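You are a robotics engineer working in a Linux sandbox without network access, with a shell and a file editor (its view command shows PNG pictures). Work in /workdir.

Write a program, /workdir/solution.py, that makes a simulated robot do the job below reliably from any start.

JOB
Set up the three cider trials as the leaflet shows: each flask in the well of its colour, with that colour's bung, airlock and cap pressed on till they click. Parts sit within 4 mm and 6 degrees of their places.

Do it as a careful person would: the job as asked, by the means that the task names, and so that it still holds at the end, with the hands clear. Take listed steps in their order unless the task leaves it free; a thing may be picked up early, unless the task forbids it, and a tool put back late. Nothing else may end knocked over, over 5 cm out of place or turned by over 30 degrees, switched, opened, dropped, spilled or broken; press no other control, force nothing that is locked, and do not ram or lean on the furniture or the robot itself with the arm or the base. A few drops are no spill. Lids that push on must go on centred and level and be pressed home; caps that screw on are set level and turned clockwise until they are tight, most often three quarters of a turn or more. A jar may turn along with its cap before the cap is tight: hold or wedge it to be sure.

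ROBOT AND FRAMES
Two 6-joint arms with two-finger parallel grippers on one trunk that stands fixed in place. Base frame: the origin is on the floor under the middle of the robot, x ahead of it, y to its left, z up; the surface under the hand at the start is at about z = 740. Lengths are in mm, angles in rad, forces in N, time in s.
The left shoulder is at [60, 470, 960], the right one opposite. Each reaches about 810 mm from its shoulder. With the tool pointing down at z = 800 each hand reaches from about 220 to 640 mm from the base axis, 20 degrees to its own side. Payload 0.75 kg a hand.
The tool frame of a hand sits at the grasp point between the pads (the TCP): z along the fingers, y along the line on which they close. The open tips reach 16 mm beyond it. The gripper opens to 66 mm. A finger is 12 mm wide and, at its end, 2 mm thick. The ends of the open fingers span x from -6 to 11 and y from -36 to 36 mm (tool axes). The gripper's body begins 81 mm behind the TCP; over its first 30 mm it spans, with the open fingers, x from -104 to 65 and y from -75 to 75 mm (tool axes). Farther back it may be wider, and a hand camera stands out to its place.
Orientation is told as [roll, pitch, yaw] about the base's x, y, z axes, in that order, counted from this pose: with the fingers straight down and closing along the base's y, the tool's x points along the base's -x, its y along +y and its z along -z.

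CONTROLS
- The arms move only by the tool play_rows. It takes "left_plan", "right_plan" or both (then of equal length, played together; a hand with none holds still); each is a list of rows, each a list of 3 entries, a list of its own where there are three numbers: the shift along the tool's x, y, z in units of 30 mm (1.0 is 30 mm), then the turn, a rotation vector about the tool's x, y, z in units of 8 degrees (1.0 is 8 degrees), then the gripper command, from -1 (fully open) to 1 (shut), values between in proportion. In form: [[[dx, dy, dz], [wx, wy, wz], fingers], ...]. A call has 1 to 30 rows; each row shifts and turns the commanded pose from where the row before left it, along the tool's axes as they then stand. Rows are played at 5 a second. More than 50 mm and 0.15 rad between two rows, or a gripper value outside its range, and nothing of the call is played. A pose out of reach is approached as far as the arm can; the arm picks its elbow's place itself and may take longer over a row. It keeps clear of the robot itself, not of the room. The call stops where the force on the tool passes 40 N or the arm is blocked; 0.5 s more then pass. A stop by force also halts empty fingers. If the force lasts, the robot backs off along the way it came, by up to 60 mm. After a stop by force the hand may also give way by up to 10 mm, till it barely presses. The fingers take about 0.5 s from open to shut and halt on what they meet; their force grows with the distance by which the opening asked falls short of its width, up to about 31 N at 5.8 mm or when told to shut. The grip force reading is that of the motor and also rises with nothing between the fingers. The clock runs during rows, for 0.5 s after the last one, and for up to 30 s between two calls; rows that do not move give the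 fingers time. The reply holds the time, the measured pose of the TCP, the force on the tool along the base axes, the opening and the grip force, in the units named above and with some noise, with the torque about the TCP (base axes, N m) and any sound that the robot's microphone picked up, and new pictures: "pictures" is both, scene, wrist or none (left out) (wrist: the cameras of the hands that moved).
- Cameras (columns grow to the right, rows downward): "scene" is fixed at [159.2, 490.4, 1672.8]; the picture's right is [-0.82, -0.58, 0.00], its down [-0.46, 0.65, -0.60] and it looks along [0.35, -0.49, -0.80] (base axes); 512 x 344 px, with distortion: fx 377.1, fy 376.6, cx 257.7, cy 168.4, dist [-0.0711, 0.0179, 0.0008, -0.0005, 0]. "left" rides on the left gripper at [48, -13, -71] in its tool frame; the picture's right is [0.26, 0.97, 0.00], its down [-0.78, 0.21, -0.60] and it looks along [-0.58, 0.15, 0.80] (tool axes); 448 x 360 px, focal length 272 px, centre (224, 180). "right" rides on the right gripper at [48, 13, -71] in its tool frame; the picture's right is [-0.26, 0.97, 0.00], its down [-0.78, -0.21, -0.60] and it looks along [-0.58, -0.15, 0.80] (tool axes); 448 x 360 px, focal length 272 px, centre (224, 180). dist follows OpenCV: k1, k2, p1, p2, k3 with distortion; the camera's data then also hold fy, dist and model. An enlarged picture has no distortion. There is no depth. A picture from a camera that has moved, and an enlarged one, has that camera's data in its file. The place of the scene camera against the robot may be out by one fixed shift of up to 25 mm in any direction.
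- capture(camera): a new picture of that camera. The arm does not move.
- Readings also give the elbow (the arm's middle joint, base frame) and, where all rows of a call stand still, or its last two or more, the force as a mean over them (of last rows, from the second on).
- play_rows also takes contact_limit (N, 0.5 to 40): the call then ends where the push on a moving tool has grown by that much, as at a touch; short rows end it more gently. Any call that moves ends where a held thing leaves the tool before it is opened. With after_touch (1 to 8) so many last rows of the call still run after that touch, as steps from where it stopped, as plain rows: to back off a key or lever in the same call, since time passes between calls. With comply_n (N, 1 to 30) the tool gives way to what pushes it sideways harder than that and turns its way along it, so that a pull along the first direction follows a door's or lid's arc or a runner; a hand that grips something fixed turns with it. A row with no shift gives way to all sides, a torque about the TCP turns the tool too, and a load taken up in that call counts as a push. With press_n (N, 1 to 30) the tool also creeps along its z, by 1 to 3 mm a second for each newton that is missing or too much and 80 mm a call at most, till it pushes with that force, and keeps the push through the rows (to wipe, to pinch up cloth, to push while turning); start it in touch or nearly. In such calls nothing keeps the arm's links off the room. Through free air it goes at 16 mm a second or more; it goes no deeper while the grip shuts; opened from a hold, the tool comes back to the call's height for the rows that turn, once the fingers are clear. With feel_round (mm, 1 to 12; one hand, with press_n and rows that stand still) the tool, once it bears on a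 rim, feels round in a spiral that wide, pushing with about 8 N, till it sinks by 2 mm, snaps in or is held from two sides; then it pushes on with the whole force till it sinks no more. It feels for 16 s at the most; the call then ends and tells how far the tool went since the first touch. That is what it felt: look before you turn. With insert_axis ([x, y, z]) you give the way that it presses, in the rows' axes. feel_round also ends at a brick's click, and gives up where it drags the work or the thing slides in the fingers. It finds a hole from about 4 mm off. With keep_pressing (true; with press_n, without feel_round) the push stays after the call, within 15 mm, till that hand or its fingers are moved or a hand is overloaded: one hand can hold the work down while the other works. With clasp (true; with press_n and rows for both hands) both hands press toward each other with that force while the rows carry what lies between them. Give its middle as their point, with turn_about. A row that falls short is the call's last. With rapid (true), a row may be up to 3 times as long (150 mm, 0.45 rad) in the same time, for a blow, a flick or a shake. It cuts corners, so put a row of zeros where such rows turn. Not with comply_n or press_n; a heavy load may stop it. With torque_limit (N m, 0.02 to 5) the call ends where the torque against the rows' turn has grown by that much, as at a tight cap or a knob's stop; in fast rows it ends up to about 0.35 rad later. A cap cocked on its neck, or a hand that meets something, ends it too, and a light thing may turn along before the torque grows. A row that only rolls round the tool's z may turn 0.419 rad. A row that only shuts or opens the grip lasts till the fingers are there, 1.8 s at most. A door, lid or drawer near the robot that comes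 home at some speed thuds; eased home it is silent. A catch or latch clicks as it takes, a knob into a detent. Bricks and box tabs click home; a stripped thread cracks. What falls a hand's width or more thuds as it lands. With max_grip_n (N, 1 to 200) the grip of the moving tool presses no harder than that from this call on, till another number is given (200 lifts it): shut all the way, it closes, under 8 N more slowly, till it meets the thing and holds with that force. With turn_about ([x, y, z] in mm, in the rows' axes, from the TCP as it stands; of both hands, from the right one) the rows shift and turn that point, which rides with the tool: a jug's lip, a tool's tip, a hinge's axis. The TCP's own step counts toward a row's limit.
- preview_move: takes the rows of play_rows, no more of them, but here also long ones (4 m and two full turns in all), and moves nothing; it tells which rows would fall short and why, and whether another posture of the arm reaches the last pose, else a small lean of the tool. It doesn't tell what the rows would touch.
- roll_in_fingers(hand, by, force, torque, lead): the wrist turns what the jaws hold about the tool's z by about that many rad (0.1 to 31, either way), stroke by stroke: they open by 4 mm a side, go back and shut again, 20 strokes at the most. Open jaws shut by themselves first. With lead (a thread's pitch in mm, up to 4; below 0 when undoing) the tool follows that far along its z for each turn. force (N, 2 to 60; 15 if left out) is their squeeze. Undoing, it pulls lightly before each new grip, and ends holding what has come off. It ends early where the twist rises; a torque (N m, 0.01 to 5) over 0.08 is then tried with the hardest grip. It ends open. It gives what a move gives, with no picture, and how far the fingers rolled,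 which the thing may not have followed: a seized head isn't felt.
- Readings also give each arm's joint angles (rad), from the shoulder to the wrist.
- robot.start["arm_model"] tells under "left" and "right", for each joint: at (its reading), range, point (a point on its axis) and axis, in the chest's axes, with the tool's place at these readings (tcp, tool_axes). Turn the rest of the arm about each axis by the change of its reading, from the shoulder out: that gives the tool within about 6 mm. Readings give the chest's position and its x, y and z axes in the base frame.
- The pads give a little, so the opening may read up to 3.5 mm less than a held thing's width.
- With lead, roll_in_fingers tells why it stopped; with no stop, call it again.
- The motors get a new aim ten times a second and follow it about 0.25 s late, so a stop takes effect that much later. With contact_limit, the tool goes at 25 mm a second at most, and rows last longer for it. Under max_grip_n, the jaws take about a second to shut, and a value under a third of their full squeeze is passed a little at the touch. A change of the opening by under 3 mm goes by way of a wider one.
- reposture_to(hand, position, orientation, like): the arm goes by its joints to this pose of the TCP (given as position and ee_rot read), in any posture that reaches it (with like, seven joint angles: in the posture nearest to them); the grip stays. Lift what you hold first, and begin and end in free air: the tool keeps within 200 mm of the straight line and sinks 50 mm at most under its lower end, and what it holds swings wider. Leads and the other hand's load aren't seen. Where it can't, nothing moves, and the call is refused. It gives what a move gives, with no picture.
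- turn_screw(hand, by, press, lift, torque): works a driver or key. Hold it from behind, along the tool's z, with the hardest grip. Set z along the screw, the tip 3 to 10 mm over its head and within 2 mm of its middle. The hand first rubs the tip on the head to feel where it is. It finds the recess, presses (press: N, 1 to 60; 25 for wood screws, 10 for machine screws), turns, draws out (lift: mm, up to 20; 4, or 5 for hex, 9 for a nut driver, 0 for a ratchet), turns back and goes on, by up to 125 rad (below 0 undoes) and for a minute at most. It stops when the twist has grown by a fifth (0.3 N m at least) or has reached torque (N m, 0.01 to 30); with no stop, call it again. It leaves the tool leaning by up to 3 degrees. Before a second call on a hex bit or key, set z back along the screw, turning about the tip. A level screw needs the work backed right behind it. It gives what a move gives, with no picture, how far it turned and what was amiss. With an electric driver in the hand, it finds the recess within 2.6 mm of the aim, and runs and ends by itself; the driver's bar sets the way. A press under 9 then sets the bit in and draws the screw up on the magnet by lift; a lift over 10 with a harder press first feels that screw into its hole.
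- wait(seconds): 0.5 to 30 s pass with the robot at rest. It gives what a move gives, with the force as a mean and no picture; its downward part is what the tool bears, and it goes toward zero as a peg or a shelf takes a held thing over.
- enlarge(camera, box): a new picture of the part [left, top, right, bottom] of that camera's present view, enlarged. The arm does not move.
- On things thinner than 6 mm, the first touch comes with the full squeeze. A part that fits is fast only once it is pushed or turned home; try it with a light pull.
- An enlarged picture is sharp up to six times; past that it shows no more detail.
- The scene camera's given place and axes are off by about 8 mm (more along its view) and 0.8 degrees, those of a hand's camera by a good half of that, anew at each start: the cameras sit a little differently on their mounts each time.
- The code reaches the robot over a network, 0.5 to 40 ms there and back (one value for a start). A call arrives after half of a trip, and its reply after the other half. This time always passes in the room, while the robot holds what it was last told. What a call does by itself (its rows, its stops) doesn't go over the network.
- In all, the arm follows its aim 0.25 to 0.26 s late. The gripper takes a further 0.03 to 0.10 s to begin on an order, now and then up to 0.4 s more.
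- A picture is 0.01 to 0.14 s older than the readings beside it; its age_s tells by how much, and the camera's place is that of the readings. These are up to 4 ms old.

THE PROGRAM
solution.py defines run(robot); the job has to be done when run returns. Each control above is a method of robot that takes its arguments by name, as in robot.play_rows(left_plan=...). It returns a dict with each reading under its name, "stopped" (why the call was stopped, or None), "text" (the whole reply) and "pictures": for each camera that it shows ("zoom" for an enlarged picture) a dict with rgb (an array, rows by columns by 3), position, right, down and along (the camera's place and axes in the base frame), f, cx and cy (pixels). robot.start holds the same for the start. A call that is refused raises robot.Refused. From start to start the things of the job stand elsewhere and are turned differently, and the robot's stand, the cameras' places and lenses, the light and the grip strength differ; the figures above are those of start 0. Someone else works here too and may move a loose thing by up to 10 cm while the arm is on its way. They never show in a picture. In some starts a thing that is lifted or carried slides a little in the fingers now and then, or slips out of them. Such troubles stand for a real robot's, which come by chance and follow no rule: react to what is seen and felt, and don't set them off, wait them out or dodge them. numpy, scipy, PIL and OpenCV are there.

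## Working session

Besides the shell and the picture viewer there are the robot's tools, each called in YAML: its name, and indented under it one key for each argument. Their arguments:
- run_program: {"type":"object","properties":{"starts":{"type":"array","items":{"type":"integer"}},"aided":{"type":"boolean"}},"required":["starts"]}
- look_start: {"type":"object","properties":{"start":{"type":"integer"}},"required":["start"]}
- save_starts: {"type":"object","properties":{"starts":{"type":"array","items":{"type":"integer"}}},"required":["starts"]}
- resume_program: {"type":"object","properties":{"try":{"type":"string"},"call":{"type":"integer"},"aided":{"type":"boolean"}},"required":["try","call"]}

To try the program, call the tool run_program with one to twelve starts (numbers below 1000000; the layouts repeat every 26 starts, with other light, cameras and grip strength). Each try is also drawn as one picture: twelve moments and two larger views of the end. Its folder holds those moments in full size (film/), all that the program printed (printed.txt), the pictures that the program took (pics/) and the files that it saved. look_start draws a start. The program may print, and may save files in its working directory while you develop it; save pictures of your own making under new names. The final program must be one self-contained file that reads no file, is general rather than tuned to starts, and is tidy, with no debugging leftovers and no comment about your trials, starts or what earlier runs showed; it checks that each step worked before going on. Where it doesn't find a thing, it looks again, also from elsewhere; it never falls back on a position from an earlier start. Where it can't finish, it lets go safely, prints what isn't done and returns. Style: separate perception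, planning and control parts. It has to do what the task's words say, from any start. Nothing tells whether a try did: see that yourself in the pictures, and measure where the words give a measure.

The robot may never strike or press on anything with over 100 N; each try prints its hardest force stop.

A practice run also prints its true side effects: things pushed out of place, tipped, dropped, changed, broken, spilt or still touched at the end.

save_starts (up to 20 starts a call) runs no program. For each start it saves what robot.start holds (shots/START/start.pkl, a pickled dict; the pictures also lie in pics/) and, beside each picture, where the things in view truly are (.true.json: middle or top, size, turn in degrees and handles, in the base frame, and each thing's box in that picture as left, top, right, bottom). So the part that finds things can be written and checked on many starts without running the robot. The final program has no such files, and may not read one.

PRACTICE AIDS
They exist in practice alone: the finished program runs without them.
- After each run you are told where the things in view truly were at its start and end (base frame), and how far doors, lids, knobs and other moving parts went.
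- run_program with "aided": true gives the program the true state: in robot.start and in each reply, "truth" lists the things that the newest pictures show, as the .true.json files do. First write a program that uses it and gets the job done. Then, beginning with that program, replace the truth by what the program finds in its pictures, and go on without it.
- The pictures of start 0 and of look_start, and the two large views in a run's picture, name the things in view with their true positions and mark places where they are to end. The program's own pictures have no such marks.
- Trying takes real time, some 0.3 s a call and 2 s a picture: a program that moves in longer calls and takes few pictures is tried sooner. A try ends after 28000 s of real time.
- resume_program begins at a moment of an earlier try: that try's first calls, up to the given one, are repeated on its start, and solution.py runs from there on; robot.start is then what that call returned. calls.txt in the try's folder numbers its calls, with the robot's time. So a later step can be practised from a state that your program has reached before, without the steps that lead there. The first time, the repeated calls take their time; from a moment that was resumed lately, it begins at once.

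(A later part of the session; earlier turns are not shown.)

```bash
cd /workdir; ls; ls src dev runs; wc -l src/*.py; cat src/a_geometry.py
```

```text
dev
pics
runs
shots
solution.py
src
start0
dev:
a.png
ba0.py
base.py
build.py
colstat.py
cover.py
crops.py
e1.py
e2.py
fitfinger.py
fitflask.py
fitshape.py
fitshape2.py
fr.py
fr2.py
fric.py
fric2.py
fric3.py
full.py
g.png
grip.py
kin0.py
lagan.py
lay.py
load.py
m.png
m0.png
m1.png
m2.png
mont.py
montage.py
p1.py
p2.py
p3.py
p4.py
pic.py
poses5.pkl
ramp.png
rec.py
s1.py
s2.py
s3.py
sim0.py
surv.py
sv_007_start0.png
sv_007_start12.png
sv_007_start13.png
sv_007_start16.png
sv_007_start17.png
sv_007_start2.png
sv_007_start20.png
sv_007_start23.png
sv_007_start3.png
sv_007_start5.png
sv_007_start8.png
sv_007_start9.png
t1.py
t2.py
t3.py
t4.py
t5.py
t6.py
vis0.py
w_007_start0.pkl
w_007_start12.pkl
w_007_start13.pkl
w_007_start16.pkl
w_007_start17.pkl
w_007_start2.pkl
w_007_start20.pkl
w_007_start23.pkl
w_007_start3.pkl
w_007_start5.pkl
w_007_start8.pkl
w_007_start9.pkl
why.py

runs:
002_start1
004_start14
005_start0
006_start0
007_start0
007_start12
007_start13
007_start16
007_start17
007_start2
007_start20
007_start23
007_start3
007_start5
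007_start8
007_start9
008_start14
009_start14
010_start14
011_start14
012_start14
013_start1
013_start14
013_start4
013_start7
014_start14

src:
a_geometry.py
b_perception.py
c_world.py
d_planning.py
e_control.py
f_skills.py
g_job.py
   328 src/a_geometry.py
   392 src/b_perception.py
   454 src/c_world.py
   435 src/d_planning.py
   162 src/e_control.py
   251 src/f_skills.py
    89 src/g_job.py
  2111 total
"""Sets up the three cider trials: flasks into their wells, then bungs, airlocks and caps.

The parts of this file, in order:
  geometry    poses, convex solids, the shapes of the things and of the hand, arm kinematics
  perception  outlines found in the hand cameras' pictures, and a filter that estimates from
              them where the things are and how far the arms' readings are off
  planning    grasps, places to set a thing down, viewpoints and collision-free paths
  control     arm moves with friction fed forward, grips and presses
  job         the leaflet's steps, each one checked before the next

Lengths are in mm, angles in rad, forces in N. A pose is a 4 x 4 matrix.
"""
import contextlib
import functools
import itertools
import re
from dataclasses import dataclass, field

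import cv2
import numpy as np
from scipy import ndimage
from scipy.spatial import ConvexHull
from scipy.spatial.transform import Rotation

# ======================================================================================
# Geometry
# ======================================================================================

DEG = np.pi / 180
UP = np.array([0.0, 0.0, 1.0])
TABLE = 740.0
TABLE_AREA = ((190.0, 860.0), (-720.0, 720.0))
HANDS = ("left", "right")
SIDE = {"left": 1, "right": -1}
COLOURS = ("green", "red", "blue")
FINGERS_DOWN = np.diag([-1.0, 1.0, -1.0])
FULL_OPENING = 66.0


def other(hand):
    return HANDS[1 - HANDS.index(hand)]


def norm(vector):
    return float(np.linalg.norm(vector))


def rotation(vector):
    return cv2.Rodrigues(np.asarray(vector, float))[0]


def rotation_vector(matrix):
    return Rotation.from_matrix(matrix[:3, :3]).as_rotvec()


def turn_about(axis, angles):
    """Rotation matrices about a coordinate axis."""
    i, j = (axis + 1) % 3, (axis + 2) % 3
    matrices = np.zeros(np.shape(angles) + (3, 3))
    matrices[..., axis, axis] = 1
    matrices[..., i, i] = matrices[..., j, j] = np.cos(angles)
    matrices[..., j, i] = np.sin(angles)
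    matrices[..., i, j] = -matrices[..., j, i]
    return matrices


turn_x, turn_y, turn_z = (functools.partial(turn_about, axis) for axis in range(3))


def make_pose(position=np.zeros(3), axes=np.eye(3)):
    pose = np.zeros(np.broadcast_shapes(np.shape(position)[:-1], axes.shape[:-2]) + (4, 4))
    pose[..., :3, :3], pose[..., :3, 3], pose[..., 3, 3] = axes, position, 1
    return pose


def inverse(pose):
    return make_pose(-pose[:3, :3].T @ pose[:3, 3], pose[:3, :3].T)


def transform(pose, points):
    return points @ pose[:3, :3].T + pose[:3, 3]


def shifted(pose, shift):
    return make_pose(pose[..., :3, 3] + shift, pose[..., :3, :3])


def blend(start, end, share):
    turn = rotation(share * rotation_vector(end @ inverse(start)))
    return make_pose(start[:3, 3] + share * (end[:3, 3] - start[:3, 3]), turn @ start[:3, :3])


def angle_between(a, b):
    return float(np.arctan2(norm(np.cross(a, b)), a @ b))


def shortest_turn(a, b):
    """The rotation that takes direction a to direction b."""
    axis = np.cross(a, b)
    return rotation(axis / max(norm(axis), 1e-9) * angle_between(a, b))


def leaning(azimuth, tilt):
    """Tool axes with the fingers leaning from straight down towards the azimuth."""
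    return turn_z(azimuth) @ turn_y(-tilt) @ FINGERS_DOWN


def lying(azimuth):
    """Axes of a thing on its side: z level towards the azimuth, y up."""
    along = np.array([np.cos(azimuth), np.sin(azimuth), 0.0])
    return np.stack([np.cross(UP, along), UP, along], axis=1)


def azimuth_of(vector):
    return float(np.arctan2(vector[1], vector[0]))


def circle(radius, z, count):
    angles = np.linspace(0, 2 * np.pi, count, endpoint=False)
    return np.stack([radius * np.cos(angles), radius * np.sin(angles), np.full(count, z)], axis=1)


def revolved(profile, count=16):
    return np.vstack([circle(radius, z, count) for radius, z in profile])


def box(xs, ys, zs):
    return np.array(list(itertools.product(xs, ys, zs)), float)


class Solid:
    """A convex body, given by its corners."""

    def __init__(self, corners, planes=None):
        if planes is None:
            planes = np.unique(ConvexHull(corners).equations.round(5), axis=0)
        self.corners, self.planes = corners, planes
        self.centre = corners.mean(axis=0)
        self.radius = np.linalg.norm(corners - self.centre, axis=1).max()

    def at(self, pose):
        normals = self.planes[:, :3] @ pose[:3, :3].T
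        offsets = self.planes[:, 3] - normals @ pose[:3, 3]
        return Solid(transform(pose, self.corners), np.column_stack([normals, offsets]))

    def distance(self, points):
        return (points @ self.planes[:, :3].T + self.planes[:, 3]).max(axis=1)

    def hides(self, eye, points, margin):
        """Which lines of sight pass through the body grown by the margin."""
        start = self.planes[:, :3] @ eye + self.planes[:, 3] - margin
        slope = (points - eye) @ self.planes[:, :3].T
        crossing = -start / np.where(np.abs(slope) < 1e-9, 1e-9, slope)
        enter = np.where(slope < 0, crossing, 0).max(axis=1)
        leave = np.where(slope >= 0, crossing, 1).min(axis=1)
        return np.maximum(enter, 0) < np.minimum(leave, 1)

    def surface(self, spacing):
        """Points spread over the faces, about the given distance apart."""
        points = [self.corners]
        for a, b, c in self.corners[ConvexHull(self.corners).simplices]:
            steps = int(np.ceil(max(norm(a - b), norm(b - c), norm(c - a)) / spacing * 2))
            points += [[a + (b - a) * i / steps + (c - a) * j / steps]
                       for i in range(steps + 1) for j in range(steps + 1 - i)]
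        points = np.vstack(points)
        _, first = np.unique(np.round(points / spacing), axis=0, return_index=True)
        return points[np.union1d(first, np.arange(len(self.corners)))]


class Shape:
    """A kind of thing, with z along its axis from its foot: its body and its coloured parts."""

    def __init__(self, body, marks=(), height=0.0, width=0.0, mass=0.0):
        self.body = [Solid(corners) for corners in body]
        self.marks = list(marks)
        self.height, self.width, self.mass = height, width, mass
        self.skin = np.vstack([solid.surface(12) for solid in self.body] or [np.zeros((1, 3))])


PLUG, HEAD = [(10.5, 0), (12.4, 6), (12.4, 15)], [(17, 15), (17, 28), (16, 29)]
STEM, COLLAR = [(3, 0), (3.8, 4), (3.8, 14)], [(7.8, 14), (7.8, 30)]
CUP = [(8, 30), (16, 34.5), (16, 76)]
LID = [(19.5, 0), (19.5, 14.5), (18.5, 16)]
BELLY, NECK = [(40, 0), (40, 80), (18, 98)], [(18, 98), (18, 130)]
BAND_RADIUS, BAND_HEIGHTS = 40.2, (35.0, 60.0)
RING_RADII = (44.3, 50.4)
BLOCK = box((-26, 26), (-10, 10), (-85, 85))
LEAFLET_WIDTH, LEAFLET_HEIGHT, LEAFLET_DEPTH, LEAFLET_LEAN = 420.0, 265.0, 193.0, 27 * DEG
RACK_HEIGHT, RACK_REACH, WELL_DEPTH = 32.5, 58.0, 22.5

SHAPES = {
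    "flask": Shape([revolved(BELLY), revolved(NECK)],
                   [revolved([(BAND_RADIUS, z) for z in BAND_HEIGHTS], 36)], 130, 36, 0.4),
    "bung": Shape([revolved(PLUG), revolved(HEAD)],
                  [revolved(PLUG, 36), revolved(HEAD, 36)], 29, 34, 0.02),
    "airlock": Shape([revolved(STEM), revolved(COLLAR), revolved(CUP)],
                     [revolved(STEM, 24), revolved(COLLAR, 24)], 76, 32, 0.02),
    "cap": Shape([revolved(LID)], [revolved(LID, 36)], 16, 39, 0.01),
    "well": Shape([], [circle(RING_RADII[1], 0, 36)]),
    "stand": Shape([BLOCK], [BLOCK]),
}
STACK = ("flask", "bung", "airlock", "cap")
REST_HEIGHT = {"flask": 0, "bung": 0, "airlock": 16, "cap": 0, "well": RACK_HEIGHT, "stand": 10}
LYING_KINDS = ("airlock", "stand")
SEAT_HEIGHT = {"flask": -WELL_DEPTH, "bung": 116.5, "airlock": 14.5, "cap": 66.0}
SEAT_DEPTH = {"flask": WELL_DEPTH, "bung": 13.5, "airlock": 14.5, "cap": 10.0}

# The hand in its tool frame. A finger is given from its pad outwards, along +y.
TIP_Z, TIP_X = 14.7, (-0.3, 9.1)
FINGER_END = np.array([(x, y, TIP_Z) for x in TIP_X for y in (-0.35, 2.6)]
                      + [(-12.6, 2.6, -24), (20.5, 2.6, -24), (-12.6, 17.3, -24), (17.5, 17.3, -24)])
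FINGER_ROOT = np.vstack([FINGER_END[4:], box((-29, 31), (3, 28), (-50, -58)),
                         box((-24, 24), (3, 26), (-80,))])
FINGER = [Solid(FINGER_END), Solid(FINGER_ROOT)]
HAND_BODY = [Solid(corners) for corners in (
    box((-25, 25), (-75, 75), (-102, -80)),
    box((-28, 28), (-26, 26), (-225, -102)),
    np.vstack([box((-104, -70), (-25, 25), (-135, -104)), box((-60, -25), (-25, 25), (-146, -120))]),
    np.vstack([box((44, 68), (-27, 27), (-82,)), box((56,), (-27, 27), (-94, -70)),
               box((25,), (-10, 10), (-98, -88))]))]
FINGER_SKIN = np.vstack([FINGER[0].surface(6), FINGER[1].surface(14)])
BODY_SKIN = np.vstack([solid.surface(16) for solid in HAND_BODY])
FOREARM_RADIUS = 38.0


def finger_frames(opening):
    """The frames of the two fingers in the tool frame; the second one is mirrored."""
    return [make_pose([0, side * opening / 2, 0], np.diag([1.0, side, 1.0])) for side in (1, -1)]


def finger_solids(tool, opening):
    return [solid.at(tool @ frame) for frame in finger_frames(opening) for solid in FINGER]


def hand_skin(opening):
    return np.vstack([transform(frame, FINGER_SKIN) for frame in finger_frames(opening)] + [BODY_SKIN])


class Kinematics:
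    """One arm. Joints: waist, shoulder, elbow, forearm roll, wrist pitch, wrist roll."""

    TOOL_AXES = np.array([[0.0, 0, 1], [0, 1, 0], [-1, 0, 0]])
    JOINTS = [0, 1, 3, 4, 5, 6]
    LEAST_WRIST_BEND = 0.22
    LEAST_ELBOW_BEND = 0.26
    MOST_FOREARM_ROLL = 2.0

    def __init__(self, model, chest):
        points = np.array(model["point"]) + chest
        self.shoulder = points[1]
        upper_arm = points[3] - points[1]
        self.upper, self.fore = norm(upper_arm), norm(points[5] - points[3])
        self.hand = norm(np.array(model["tcp"]) + chest - points[5])
        mirror = np.sign(model["axis"][0][2])
        self.signs = np.array([mirror, 1, 1, mirror, 1, mirror])
        waist, shoulder = self.from_reading(model["at"])[:2]
        self.crank = np.arctan2(upper_arm @ turn_z(waist)[:, 0], upper_arm[2]) - shoulder
        ranges = np.sort(np.array(model["range"])[self.JOINTS] * self.signs[:, None], axis=1)
        self.low, self.high = ranges[:, 0] + 0.1, ranges[:, 1] - 0.1
        self.low[2], self.low[4] = self.crank + self.LEAST_ELBOW_BEND, self.LEAST_WRIST_BEND
        self.low[3], self.high[3] = -self.MOST_FOREARM_ROLL, self.MOST_FOREARM_ROLL

    def from_reading(self, angles):
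        return np.array(angles)[self.JOINTS] * self.signs

    def links(self, q):
        """The elbow, the wrist, the forearm's axes and the tool's pose."""
        waist = turn_z(q[0])
        elbow = self.shoulder + waist @ turn_y(q[1] + self.crank)[:, 2] * self.upper
        forearm = waist @ turn_y(q[1] + q[2] - np.pi / 2)
        wrist = elbow + forearm[:, 0] * self.fore
        axes = forearm @ turn_x(q[3]) @ turn_y(q[4]) @ turn_x(q[5]) @ self.TOOL_AXES
        return elbow, wrist, forearm, make_pose(wrist + axes[:, 2] * self.hand, axes)

    def forward(self, q):
        return self.links(q)[3]

    def solve(self, tools):
        """Joint angles with the elbow up and the wrist bent down; NaN where a pose is too far."""
        to_wrist = tools[..., :3, 3] - tools[..., :3, 2] * self.hand - self.shoulder
        span = np.linalg.norm(to_wrist, axis=-1)
        span = np.where((span > 100) & (span < self.upper + self.fore), span, np.nan)
        bend = np.arccos((span ** 2 - self.upper ** 2 - self.fore ** 2) / (2 * self.upper * self.fore))
        lift = np.arctan2(self.fore * np.sin(bend), self.upper + self.fore * np.cos(bend))
        waist, elbow = np.arctan2(to_wrist[..., 1], to_wrist[..., 0]), bend + self.crank
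        shoulder = np.arccos(to_wrist[..., 2] / span) - lift - self.crank
        forearm = turn_z(waist) @ turn_y(shoulder + elbow - np.pi / 2)
        m = np.swapaxes(forearm, -1, -2) @ tools[..., :3, :3] @ self.TOOL_AXES.T
        return np.stack([waist, shoulder, elbow, np.arctan2(m[..., 1, 0], -m[..., 2, 0]),
                         np.arccos(np.clip(m[..., 0, 0], -1, 1)), np.arctan2(m[..., 0, 1], m[..., 0, 2])], axis=-1)

    def allows(self, q):
        """Whether postures keep clear of the joints' ends and of singularities."""
        return np.all((q >= self.low) & (q <= self.high), axis=-1)

    def strain(self, q, pressing):
        """How ill postures suit fine work: stretched, near a singularity, or soft in the forearm's roll."""
        stretched = np.maximum(0.6 - (q[..., 2] - self.crank), 0) / 0.34
        straight_wrist = np.maximum(0.5 - q[..., 4], 0) / 0.28
        sway = np.abs(np.sin(q[..., 3]) * np.sin(q[..., 4]))
        return (0.6 * stretched ** 2 + 0.6 * straight_wrist ** 2 + (4 if pressing else 0.5) * sway
                + 0.2 * q[..., 3] ** 2 + 0.05 * q[..., 5] ** 2)

    def effort(self, a, b):
        """About how far the hand moves between two postures, with its turn counted in."""
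        poses = [self.forward(q) for q in (a, (a + b) / 2, b)]
        steps = [inverse(first) @ second for first, second in zip(poses, poses[1:])]
        return sum(max(norm(step[:3, 3]), 200 * norm(rotation_vector(step))) for step in steps)

    def gravity(self, q, load):
        """Rough torques (N m) of the arm's weight and of a load (kg) about the joints."""
        elbow, wrist, forearm, tool = self.links(q)
        masses = [(0.8, (self.shoulder + elbow) / 2), (0.7, (elbow + wrist) / 2),
                  (0.8, tool[:3, 3] - 120 * tool[:3, 2]), (load, tool[:3, 3])]
        joints = [(forearm[:, 1], self.shoulder, 0), (forearm[:, 1], elbow, 1),
                  (forearm[:, 0], wrist, 2), (forearm @ turn_x(q[3])[:, 1], wrist, 2)]
        torques = np.zeros(6)
        for j, (axis, pivot, first) in enumerate(joints, start=1):
            lever = sum(mass * (centre - pivot) for mass, centre in masses[first:])
            torques[j] = 9.81e-3 * (lever[0] * axis[1] - lever[1] * axis[0])
        return torques

    def forearm_solid(self, q):
        elbow, _, forearm, _ = self.links(q)
        sides = (-FOREARM_RADIUS, FOREARM_RADIUS)
        return Solid(transform(make_pose(elbow, forearm), box((-40, self.fore), sides, sides)))
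```

```bash
cd /workdir; cat src/b_perception.py
```

```text
# ======================================================================================
# Perception
# ======================================================================================

class Lens:
    """How a camera's view maps to its picture."""

    def __init__(self, data):
        self.focal, self.centre = data["f"], np.array([data["cx"], data["cy"]])
        self.size = np.array(data["rgb"].shape[1::-1])

    def project(self, camera, points):
        local = (points - camera[:3, 3]) @ camera[:3, :3]
        return self.centre + self.focal * local[..., :2] / np.maximum(local[..., 2:], 1.0)

    def rays(self, camera, pixels):
        flat = (np.atleast_2d(pixels) - self.centre) / self.focal
        return np.column_stack([flat, np.ones(len(flat))]) @ camera[:3, :3].T

    def on_plane(self, camera, pixel, z):
        """Where the pixel's ray meets the level plane, or None."""
        ray = self.rays(camera, pixel)[0]
        length = (z - camera[2, 3]) / min(ray[2], -1e-6)
        return camera[:3, 3] + ray * length if 0 < length < 1200 else None

    def contains(self, pixels, border=3):
        return np.all((pixels > border) & (pixels < self.size - border), axis=-1)


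class Picture(Lens):
    """A hand camera's picture, with the arms' states when it was taken."""

    def __init__(self, hand, data, states):
        super().__init__(data)
        self.hand, self.states, self.rgb = hand, states, data["rgb"]

    def sort_colours(self, gains):
        """Makes a mask and a map of strength for each colour."""
        smooth = cv2.GaussianBlur((self.rgb * (gains / np.float32(255))).astype(np.float32), (0, 0), 0.6)
        hue, saturation, self.value = cv2.split(cv2.cvtColor(smooth, cv2.COLOR_RGB2HSV))
        r, g, b = cv2.split(smooth)
        masks = {"red": ((hue < 13) | (hue > 340)) & (saturation > 0.38),
                 "green": (hue > 80) & (hue < 165) & (saturation > 0.22),
                 "blue": (hue > 200) & (hue < 245) & (saturation > 0.36),
                 "wood": (hue > 18) & (hue < 44) & (saturation > 0.26)}
        self.masks = {colour: (mask & (self.value > 0.1)).astype(np.uint8) for colour, mask in masks.items()}
        self.strength = {"red": r - 2 * g + b, "green": 2 * g - r - b, "blue": b - (r + g) / 2, "wood": r - b}


def sample(image, pixels):
    return ndimage.map_coordinates(image, [pixels[..., 1] - 0.5, pixels[..., 0] - 0.5],
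                                   order=1, mode="nearest", output=np.float32)


def white_balance(images):
    """Gains that make the table grey."""
    pixels = np.vstack([image[::4, ::4].reshape(-1, 3) for image in images]).astype(np.float32)
    top = pixels.max(axis=1)
    grey = np.median(pixels[(np.ptp(pixels, axis=1) < 0.25 * top) & (top > 80) & (top < 245)], axis=0)
    return np.nan_to_num(grey.mean() / grey, nan=1.0)


def find_edges(mask, strength, pixels, normals, reach):
    """How far along each outward normal the mask ends, and whether it does so within reach."""
    steps = np.arange(-reach - 2, reach + 2.01, 0.5)
    lines = pixels[:, None] + normals[:, None] * steps[None, :, None]
    inside = sample(mask, lines) > 0.5
    leaves = (inside[:, :-1] & ~inside[:, 1:])[:, 4:-4]
    nearest = np.where(leaves, np.abs(steps[4:-5] + 0.25), np.inf).argmin(axis=1) + 4
    window = nearest[:, None] + np.arange(-4, 5)
    fall = np.take_along_axis(-np.diff(sample(strength, lines), axis=1), window, axis=1)
    weight = np.maximum(fall, 0) ** 2 + 1e-9
    return (weight * (steps[window] + 0.25)).sum(axis=1) / weight.sum(axis=1), leaves.any(axis=1)


def polygon_normals(polygon):
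    """Outward normals of a convex polygon's sides."""
    sides = np.roll(polygon, -1, axis=0) - polygon
    normals = np.column_stack([sides[:, 1], -sides[:, 0]])
    normals /= np.linalg.norm(normals, axis=1, keepdims=True) + 1e-9
    return normals * np.sign((normals * (polygon - polygon.mean(axis=0))).sum())


def hull_order(pixels):
    return cv2.convexHull(pixels.astype(np.float32), returnPoints=False)[:, 0]


def covered(hull_pixels, pixels, margin):
    """Which pixels lie within the margin of the convex hull of the others."""
    polygon = hull_pixels[hull_order(hull_pixels)]
    normals = polygon_normals(polygon)
    return (pixels @ normals.T - (polygon * normals).sum(axis=1)).max(axis=1) < margin


def silhouette(sections, project):
    """Points on the outline of a union of convex sections, with its normals in the picture."""
    images = [project(section) for section in sections]
    all_points, all_normals = [], []
    for section, image in zip(sections, images):
        order = hull_order(image)
        corners, polygon = section[order], image[order]
        lengths = np.linalg.norm(np.roll(polygon, -1, axis=0) - polygon, axis=1) + 1e-9
        run = np.concatenate([[0], np.cumsum(lengths)])
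        stations = np.linspace(0, run[-1], int(np.clip(run[-1] / 2, 16, 64)), endpoint=False)
        side = np.searchsorted(run, stations, "right") - 1
        share = ((stations - run[side]) / lengths[side])[:, None]
        points = corners[side] * (1 - share) + np.roll(corners, -1, axis=0)[side] * share
        free = np.ones(len(points), bool)
        for neighbour in images:
            if neighbour is not image:
                free &= ~covered(neighbour, project(points), 0.7)
        all_points.append(points[free])
        all_normals.append(polygon_normals(polygon)[side][free])
    return np.vstack(all_points), np.vstack(all_normals)


def ring_outline(project):
    """Both edges of a well's painted ring."""
    inner, outer = (circle(radius, 0, 40) for radius in RING_RADII)
    normals = [polygon_normals(project(edge)) for edge in (inner, outer)]
    normals = [n + np.roll(n, 1, axis=0) for n in normals]
    normals = np.vstack([-normals[0], normals[1]])
    return np.vstack([inner, outer]), normals / (np.linalg.norm(normals, axis=1, keepdims=True) + 1e-9)


def band_outline(project, eye):
    """The edges of that side of a flask's label which faces the eye."""
    half = np.arccos(min(BAND_RADIUS / max(norm(eye[:2]), 1.0), 0.99))
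    low, high = BAND_HEIGHTS

    def on_band(angle, z):
        angle, z = np.broadcast_arrays(azimuth_of(eye) + angle, z)
        return np.column_stack([BAND_RADIUS * np.cos(angle), BAND_RADIUS * np.sin(angle), z])

    arc, post = np.linspace(-0.85, 0.85, 24) * half, np.linspace(low + 3, high - 3, 7)
    edges = [(on_band(arc, z), on_band(arc + 0.02, z), on_band(arc, (low + high) / 2)) for z in (low, high)]
    edges += [(on_band(a, post), on_band(a, post + 1), on_band(a * 0.7, post)) for a in (-half, half)]
    points, ahead, inward = (np.vstack(part) for part in zip(*edges))
    along = project(ahead) - project(points)
    normals = np.column_stack([along[:, 1], -along[:, 0]]) / (np.linalg.norm(along, axis=1)[:, None] + 1e-9)
    return points, normals * np.sign((normals * (project(points) - project(inward))).sum(axis=1))[:, None]


@dataclass
class Scene:
    """What can keep a thing's outline from being seen: solids, and parts of its own colour."""
    solids: list
    same_colour: list = field(default_factory=list)


def outline(kind, pose, picture, camera, scene):
    """The outline of a thing's coloured parts: local points, normals, and which are in sight."""
    def project(local):
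        return picture.project(camera, transform(pose, local))

    eye = transform(inverse(pose), camera[:3, 3])
    if kind == "well":
        points, normals = ring_outline(project)
    elif kind == "flask":
        points, normals = band_outline(project, eye)
    else:
        points, normals = silhouette(SHAPES[kind].marks, project)
    pixels, placed = project(points), transform(pose, points)
    in_sight = picture.contains(pixels) & ((placed - camera[:3, 3]) @ camera[:3, 2] > 20)
    if kind == "airlock":
        in_sight &= ~SHAPES[kind].body[-1].hides(eye, points, 0.3)
    ray = placed.mean(axis=0) - camera[:3, 3]
    spread = np.linalg.norm(points - points.mean(axis=0), axis=1).max()
    for solid in scene.solids:
        towards = solid.centre - camera[:3, 3]
        if norm(towards - ray * np.clip(towards @ ray / (ray @ ray), 0, 1)) < solid.radius + spread + 2:
            in_sight &= ~solid.hides(camera[:3, 3], placed, 0.5)
    for mark in scene.same_colour:
        if np.all((mark - camera[:3, 3]) @ camera[:3, 2] > 20):
            in_sight &= ~covered(picture.project(camera, mark), pixels, 2.0)
    return points, normals, in_sight


def nudged(pose, change):
    """The pose shifted in its parent's frame and tipped about its own x and y."""
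    return make_pose(pose[:3, 3] + change[:3], pose[:3, :3] @ rotation([change[3], change[4], 0]))


@dataclass
class Sighting:
    """A shape fitted to a picture, with the edges that bear it out."""
    kind: str
    colour: str
    pose: np.ndarray
    points: np.ndarray
    normals: np.ndarray
    edges: np.ndarray
    scale: float
    swelling: float
    in_sight: float
    match: float
    vividness: float

    @property
    def convincing(self):
        return self.match > 0.8 and self.in_sight > 0.5 and abs(self.swelling) < 0.8 + 0.6 * self.scale

    @property
    def score(self):
        return self.match + 0.25 * self.in_sight + self.vividness


def fit_outline(kind, colour, guess, spread, reach, picture, camera, scene):
    """Moves the guess, within about its spread, till its outline lies on the picture's edges."""
    middle = transform(guess, SHAPES[kind].marks[-1].mean(axis=0))
    depth = (middle - camera[:3, 3]) @ camera[:3, 2]
    if depth < 40:
        return None
    scale = picture.focal / depth
    mask = picture.masks[colour]
    if kind in ("flask", "stand"):
        mask = cv2.morphologyEx(mask, cv2.MORPH_CLOSE, np.ones((int(2 * scale) * 2 + 3,) * 2, np.uint8))
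    tolerance = max(1.3, (1.6 if kind in ("flask", "stand") else 0.9) * scale)
    reaches = np.geomspace(max(reach * scale, 2 * tolerance), 1.5 * tolerance, 6)
    change, spread = np.zeros(6), np.append(spread, 0.6 + 0.3 * scale)
    for step, span in enumerate([*reaches, tolerance]):
        pose = nudged(guess, change)
        points, normals, in_sight = outline(kind, pose, picture, camera, scene)
        if in_sight.sum() < 8:
            return None
        points, normals = points[in_sight], normals[in_sight]
        pixels = picture.project(camera, transform(pose, points))
        offsets, found = find_edges(mask, picture.strength[colour], pixels + normals * change[5], normals, span)
        if found.sum() < 8:
            return None
        if step == len(reaches):
            break
        slopes = np.column_stack([
            ((picture.project(camera, transform(nudged(guess, change + d), points)) - pixels)
             * normals).sum(axis=1) / d.sum() for d in np.diag([0.1, 0.1, 0.1, 1e-3, 1e-3, 0])[:5]]
            + [np.ones(len(points))])
        weights = found / (1 + (offsets / (0.5 * span)) ** 2) * 24 / len(points) / (0.2 * span) ** 2
        normal = slopes.T @ (slopes * weights[:, None]) + np.diag(spread ** -2.0)
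        change += np.linalg.solve(normal, slopes.T @ (weights * offsets) - change / spread ** 2)
    found &= np.abs(offsets) < tolerance
    edges = pixels + normals * (offsets + change[5])[:, None]
    vividness = sample(picture.strength[colour], edges - normals * 2.5 * scale).mean()
    return Sighting(kind, colour, pose, points[found], normals[found], edges[found],
                    scale, change[5], in_sight.mean(), found.mean(), vividness)


def top_has_hole(sighting, picture, camera):
    """Whether the middle of a round part's top is darker than the rest of it; None if unclear."""
    height = SHAPES[sighting.kind].height
    if angle_between(sighting.pose[:3, 2], camera[:3, 3] - sighting.pose[:3, 3]) > 68 * DEG:
        return None
    middle, rim = (sample(picture.value, picture.project(camera, transform(sighting.pose, ring)))
                   for ring in (revolved([(1, height), (3, height)]), circle(11, height, 16)))
    return bool(np.percentile(middle, 25) < 0.8 * np.median(rim))


def resting_pose(kind, position, azimuth=0.0):
    axes = lying(azimuth) if kind in LYING_KINDS else np.eye(3)
    return make_pose([position[0], position[1], TABLE + REST_HEIGHT[kind]], axes)


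def is_lying(pose):
    return abs(pose[2, 2]) < 0.7


def resting_spread(pose, across, height, tilt):
    return np.array([across, across, height, tilt, 0.5 if is_lying(pose) else tilt])


def on_table(position):
    return all(low < value < high for value, (low, high) in zip(position, TABLE_AREA))


def template_guesses(kind, mask, picture, camera):
    """Places where the mask, seen from above, looks most like a well's ring or like the stand."""
    cell = 3.0
    xs, ys = (np.arange(low, high, cell) for low, high in TABLE_AREA)
    z = TABLE + REST_HEIGHT[kind] + (7 if kind == "stand" else 0)
    grid = np.stack(np.meshgrid(xs, ys, [z], indexing="ij"), axis=-1)[:, :, 0]
    pixels = picture.project(camera, grid)
    above = sample(mask, pixels) * picture.contains(pixels)
    u, v = np.mgrid[-36:37, -36:37] * cell
    guesses = []
    for azimuth in np.arange(0, np.pi, 10 * DEG) if kind == "stand" else [0.0]:
        if kind == "stand":
            c, s = np.cos(azimuth), np.sin(azimuth)
            beyond = np.maximum(np.abs(u * c + v * s) - 85, np.abs(v * c - u * s) - 26)
        else:
            beyond = np.abs(np.hypot(u, v) - np.mean(RING_RADII)) - 4
        core, surround = beyond < 0, (beyond > 6) & (beyond < 18)
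        response = cv2.filter2D(above, -1, (core / core.sum() - surround / surround.sum()).astype(np.float32))
        i, j = np.unravel_index(response.argmax(), response.shape)
        guesses.append((response[i, j], resting_pose(kind, (xs[i], ys[j]), azimuth)))
    strength, pose = max(guesses, key=lambda guess: guess[0])
    return [pose] if strength > (0.5 if kind == "stand" else 0.15) else []


def blob_guesses(kind, mask, picture, camera):
    """Poses on the table in which a thing of this kind could explain a patch of the mask."""
    middle = {"flask": np.mean(BAND_HEIGHTS), "bung": 22, "airlock": 16, "cap": 11}[kind]
    least, most = {"flask": (200, 4000), "bung": (350, 3000), "airlock": (70, 2500), "cap": (350, 3000)}[kind]
    if kind == "flask":
        mask = cv2.morphologyEx(mask, cv2.MORPH_CLOSE, np.ones((5, 5), np.uint8))
    count, labels, stats, centroids = cv2.connectedComponentsWithStats(mask)
    guesses = []
    for label in np.nonzero(stats[1:, cv2.CC_STAT_AREA] >= 20)[0] + 1:
        spot = picture.on_plane(camera, centroids[label] + 0.5, TABLE + middle)
        if spot is None or not on_table(spot):
            continue
        scale = picture.focal / ((spot - camera[:3, 3]) @ camera[:3, 2])
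        area = stats[label, cv2.CC_STAT_AREA] / scale ** 2
        if not least < area < most:
            continue
        if kind == "flask":
            away = turn_z(azimuth_of(spot - camera[:3, 3]))
            guesses += [resting_pose(kind, spot + away @ [28, side, 0]) for side in (0, -15, 15)]
            continue
        depth = cv2.distanceTransform((labels == label).astype(np.uint8), cv2.DIST_L2, 5) / scale
        for _ in range(3):
            row, column = np.unravel_index(depth.argmax(), depth.shape)
            spot = picture.on_plane(camera, [column + 0.5, row + 0.5], TABLE + middle)
            if spot is None or depth.max() < (3 if kind == "airlock" else 9):
                break
            if kind != "airlock":
                guesses.append(resting_pose(kind, spot))
            elif depth.max() < 13:
                guesses += [resting_pose(kind, spot - 21 * lying(azimuth)[:, 2], azimuth)
                            for azimuth in np.arange(8) * np.pi / 4]
                guesses.append(make_pose(picture.on_plane(camera, [column, row], TABLE + 22) - 18 * UP))
            cv2.circle(depth, (int(column), int(row)), int(max(24, 1.6 * depth.max()) * scale), 0, -1)
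    return guesses


def finger_edges(darkest, picture, mount, reach):
    """Outline points of the open fingertips in the tool frame, their normals and their edges."""
    points, normals = [], []
    for frame in finger_frames(picture.states[picture.hand].opening):
        tip, tip_normals = silhouette([transform(frame, FINGER_END)], lambda p: picture.project(mount, p))
        near_end = tip[:, 2] > -14
        points.append(tip[near_end])
        normals.append(tip_normals[near_end])
    points, normals = np.vstack(points), np.vstack(normals)
    pixels = picture.project(mount, points)
    level = cv2.threshold((darkest * 255).clip(0, 255).astype(np.uint8), 0, 255, cv2.THRESH_OTSU)[0] / 255
    offsets, found = find_edges((darkest < level).astype(np.uint8), -darkest, pixels, normals, reach)
    found &= picture.contains(pixels)
    return points[found], normals[found], (pixels + normals * offsets[:, None])[found]




def triangulate(shots):
    """Points in space from the features that pairs of pictures share; shots are (picture, camera)."""
    sift, matcher = cv2.SIFT_create(), cv2.BFMatcher()
    features = []
    for picture, camera in shots:
        keys, descriptors = sift.detectAndCompute(cv2.cvtColor(picture.rgb, cv2.COLOR_RGB2GRAY), None)
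        if len(keys) > 10:
            rays = picture.rays(camera, np.array([key.pt for key in keys]) + 0.5)
            features.append((camera[:3, 3], rays / np.linalg.norm(rays, axis=1, keepdims=True), descriptors))
    points = []
    for (eye_a, rays_a, seen_a), (eye_b, rays_b, seen_b) in itertools.combinations(features, 2):
        for best, second in matcher.knnMatch(seen_a, seen_b, k=2):
            a, b = rays_a[best.queryIdx], rays_b[best.trainIdx]
            if best.distance < 0.8 * second.distance and a @ b < np.cos(8 * DEG):
                lengths = np.linalg.solve([[1, -a @ b], [a @ b, -1]], [(eye_b - eye_a) @ a, (eye_b - eye_a) @ b])
                ends = eye_a + a * lengths[0], eye_b + b * lengths[1]
                if lengths.min() > 120 and norm(ends[0] - ends[1]) < 5:
                    points.append(np.mean(ends, axis=0))
    return np.reshape(points, (-1, 3))


def find_leaflet(points):
    """The leaning sheet on which most of the raised points lie, as a solid, or None."""
    points = points[(points[:, 2] > TABLE + 15) & (points[:, 2] < TABLE + LEAFLET_HEIGHT)]
    if len(points) < 15:
        return None
    fits = []
    for yaw in np.arange(-35, 35.1, 0.5) * DEG:
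        local = points @ turn_z(yaw)
        feet = local[:, 0] - (local[:, 2] - TABLE) * np.tan(LEAFLET_LEAN)
        votes = np.exp(-0.5 * ((feet[:, None] - feet) / 4) ** 2)
        on_sheet = votes[votes.sum(axis=1).argmax()] > 0.2
        fits.append((votes.sum(axis=1).max(), yaw, np.median(feet[on_sheet]), local[on_sheet, 1]))
    strength, yaw, foot, along = max(fits, key=lambda fit: fit[0])
    if strength < 12:
        return None
    within = (along > along[:, None] - 5) & (along < along[:, None] + LEAFLET_WIDTH - 15)
    first, last = np.percentile(along[within[within.sum(axis=1).argmax()]], [2, 98])
    sides = (min(last + 15 - LEAFLET_WIDTH, first - 15), max(first - 15 + LEAFLET_WIDTH, last + 15))
    top = box((foot + LEAFLET_HEIGHT * np.tan(LEAFLET_LEAN),), sides, (TABLE + LEAFLET_HEIGHT,))
    return Solid(np.vstack([box((foot, foot + LEAFLET_DEPTH), sides, (TABLE,)), top]) @ turn_z(yaw).T)
```

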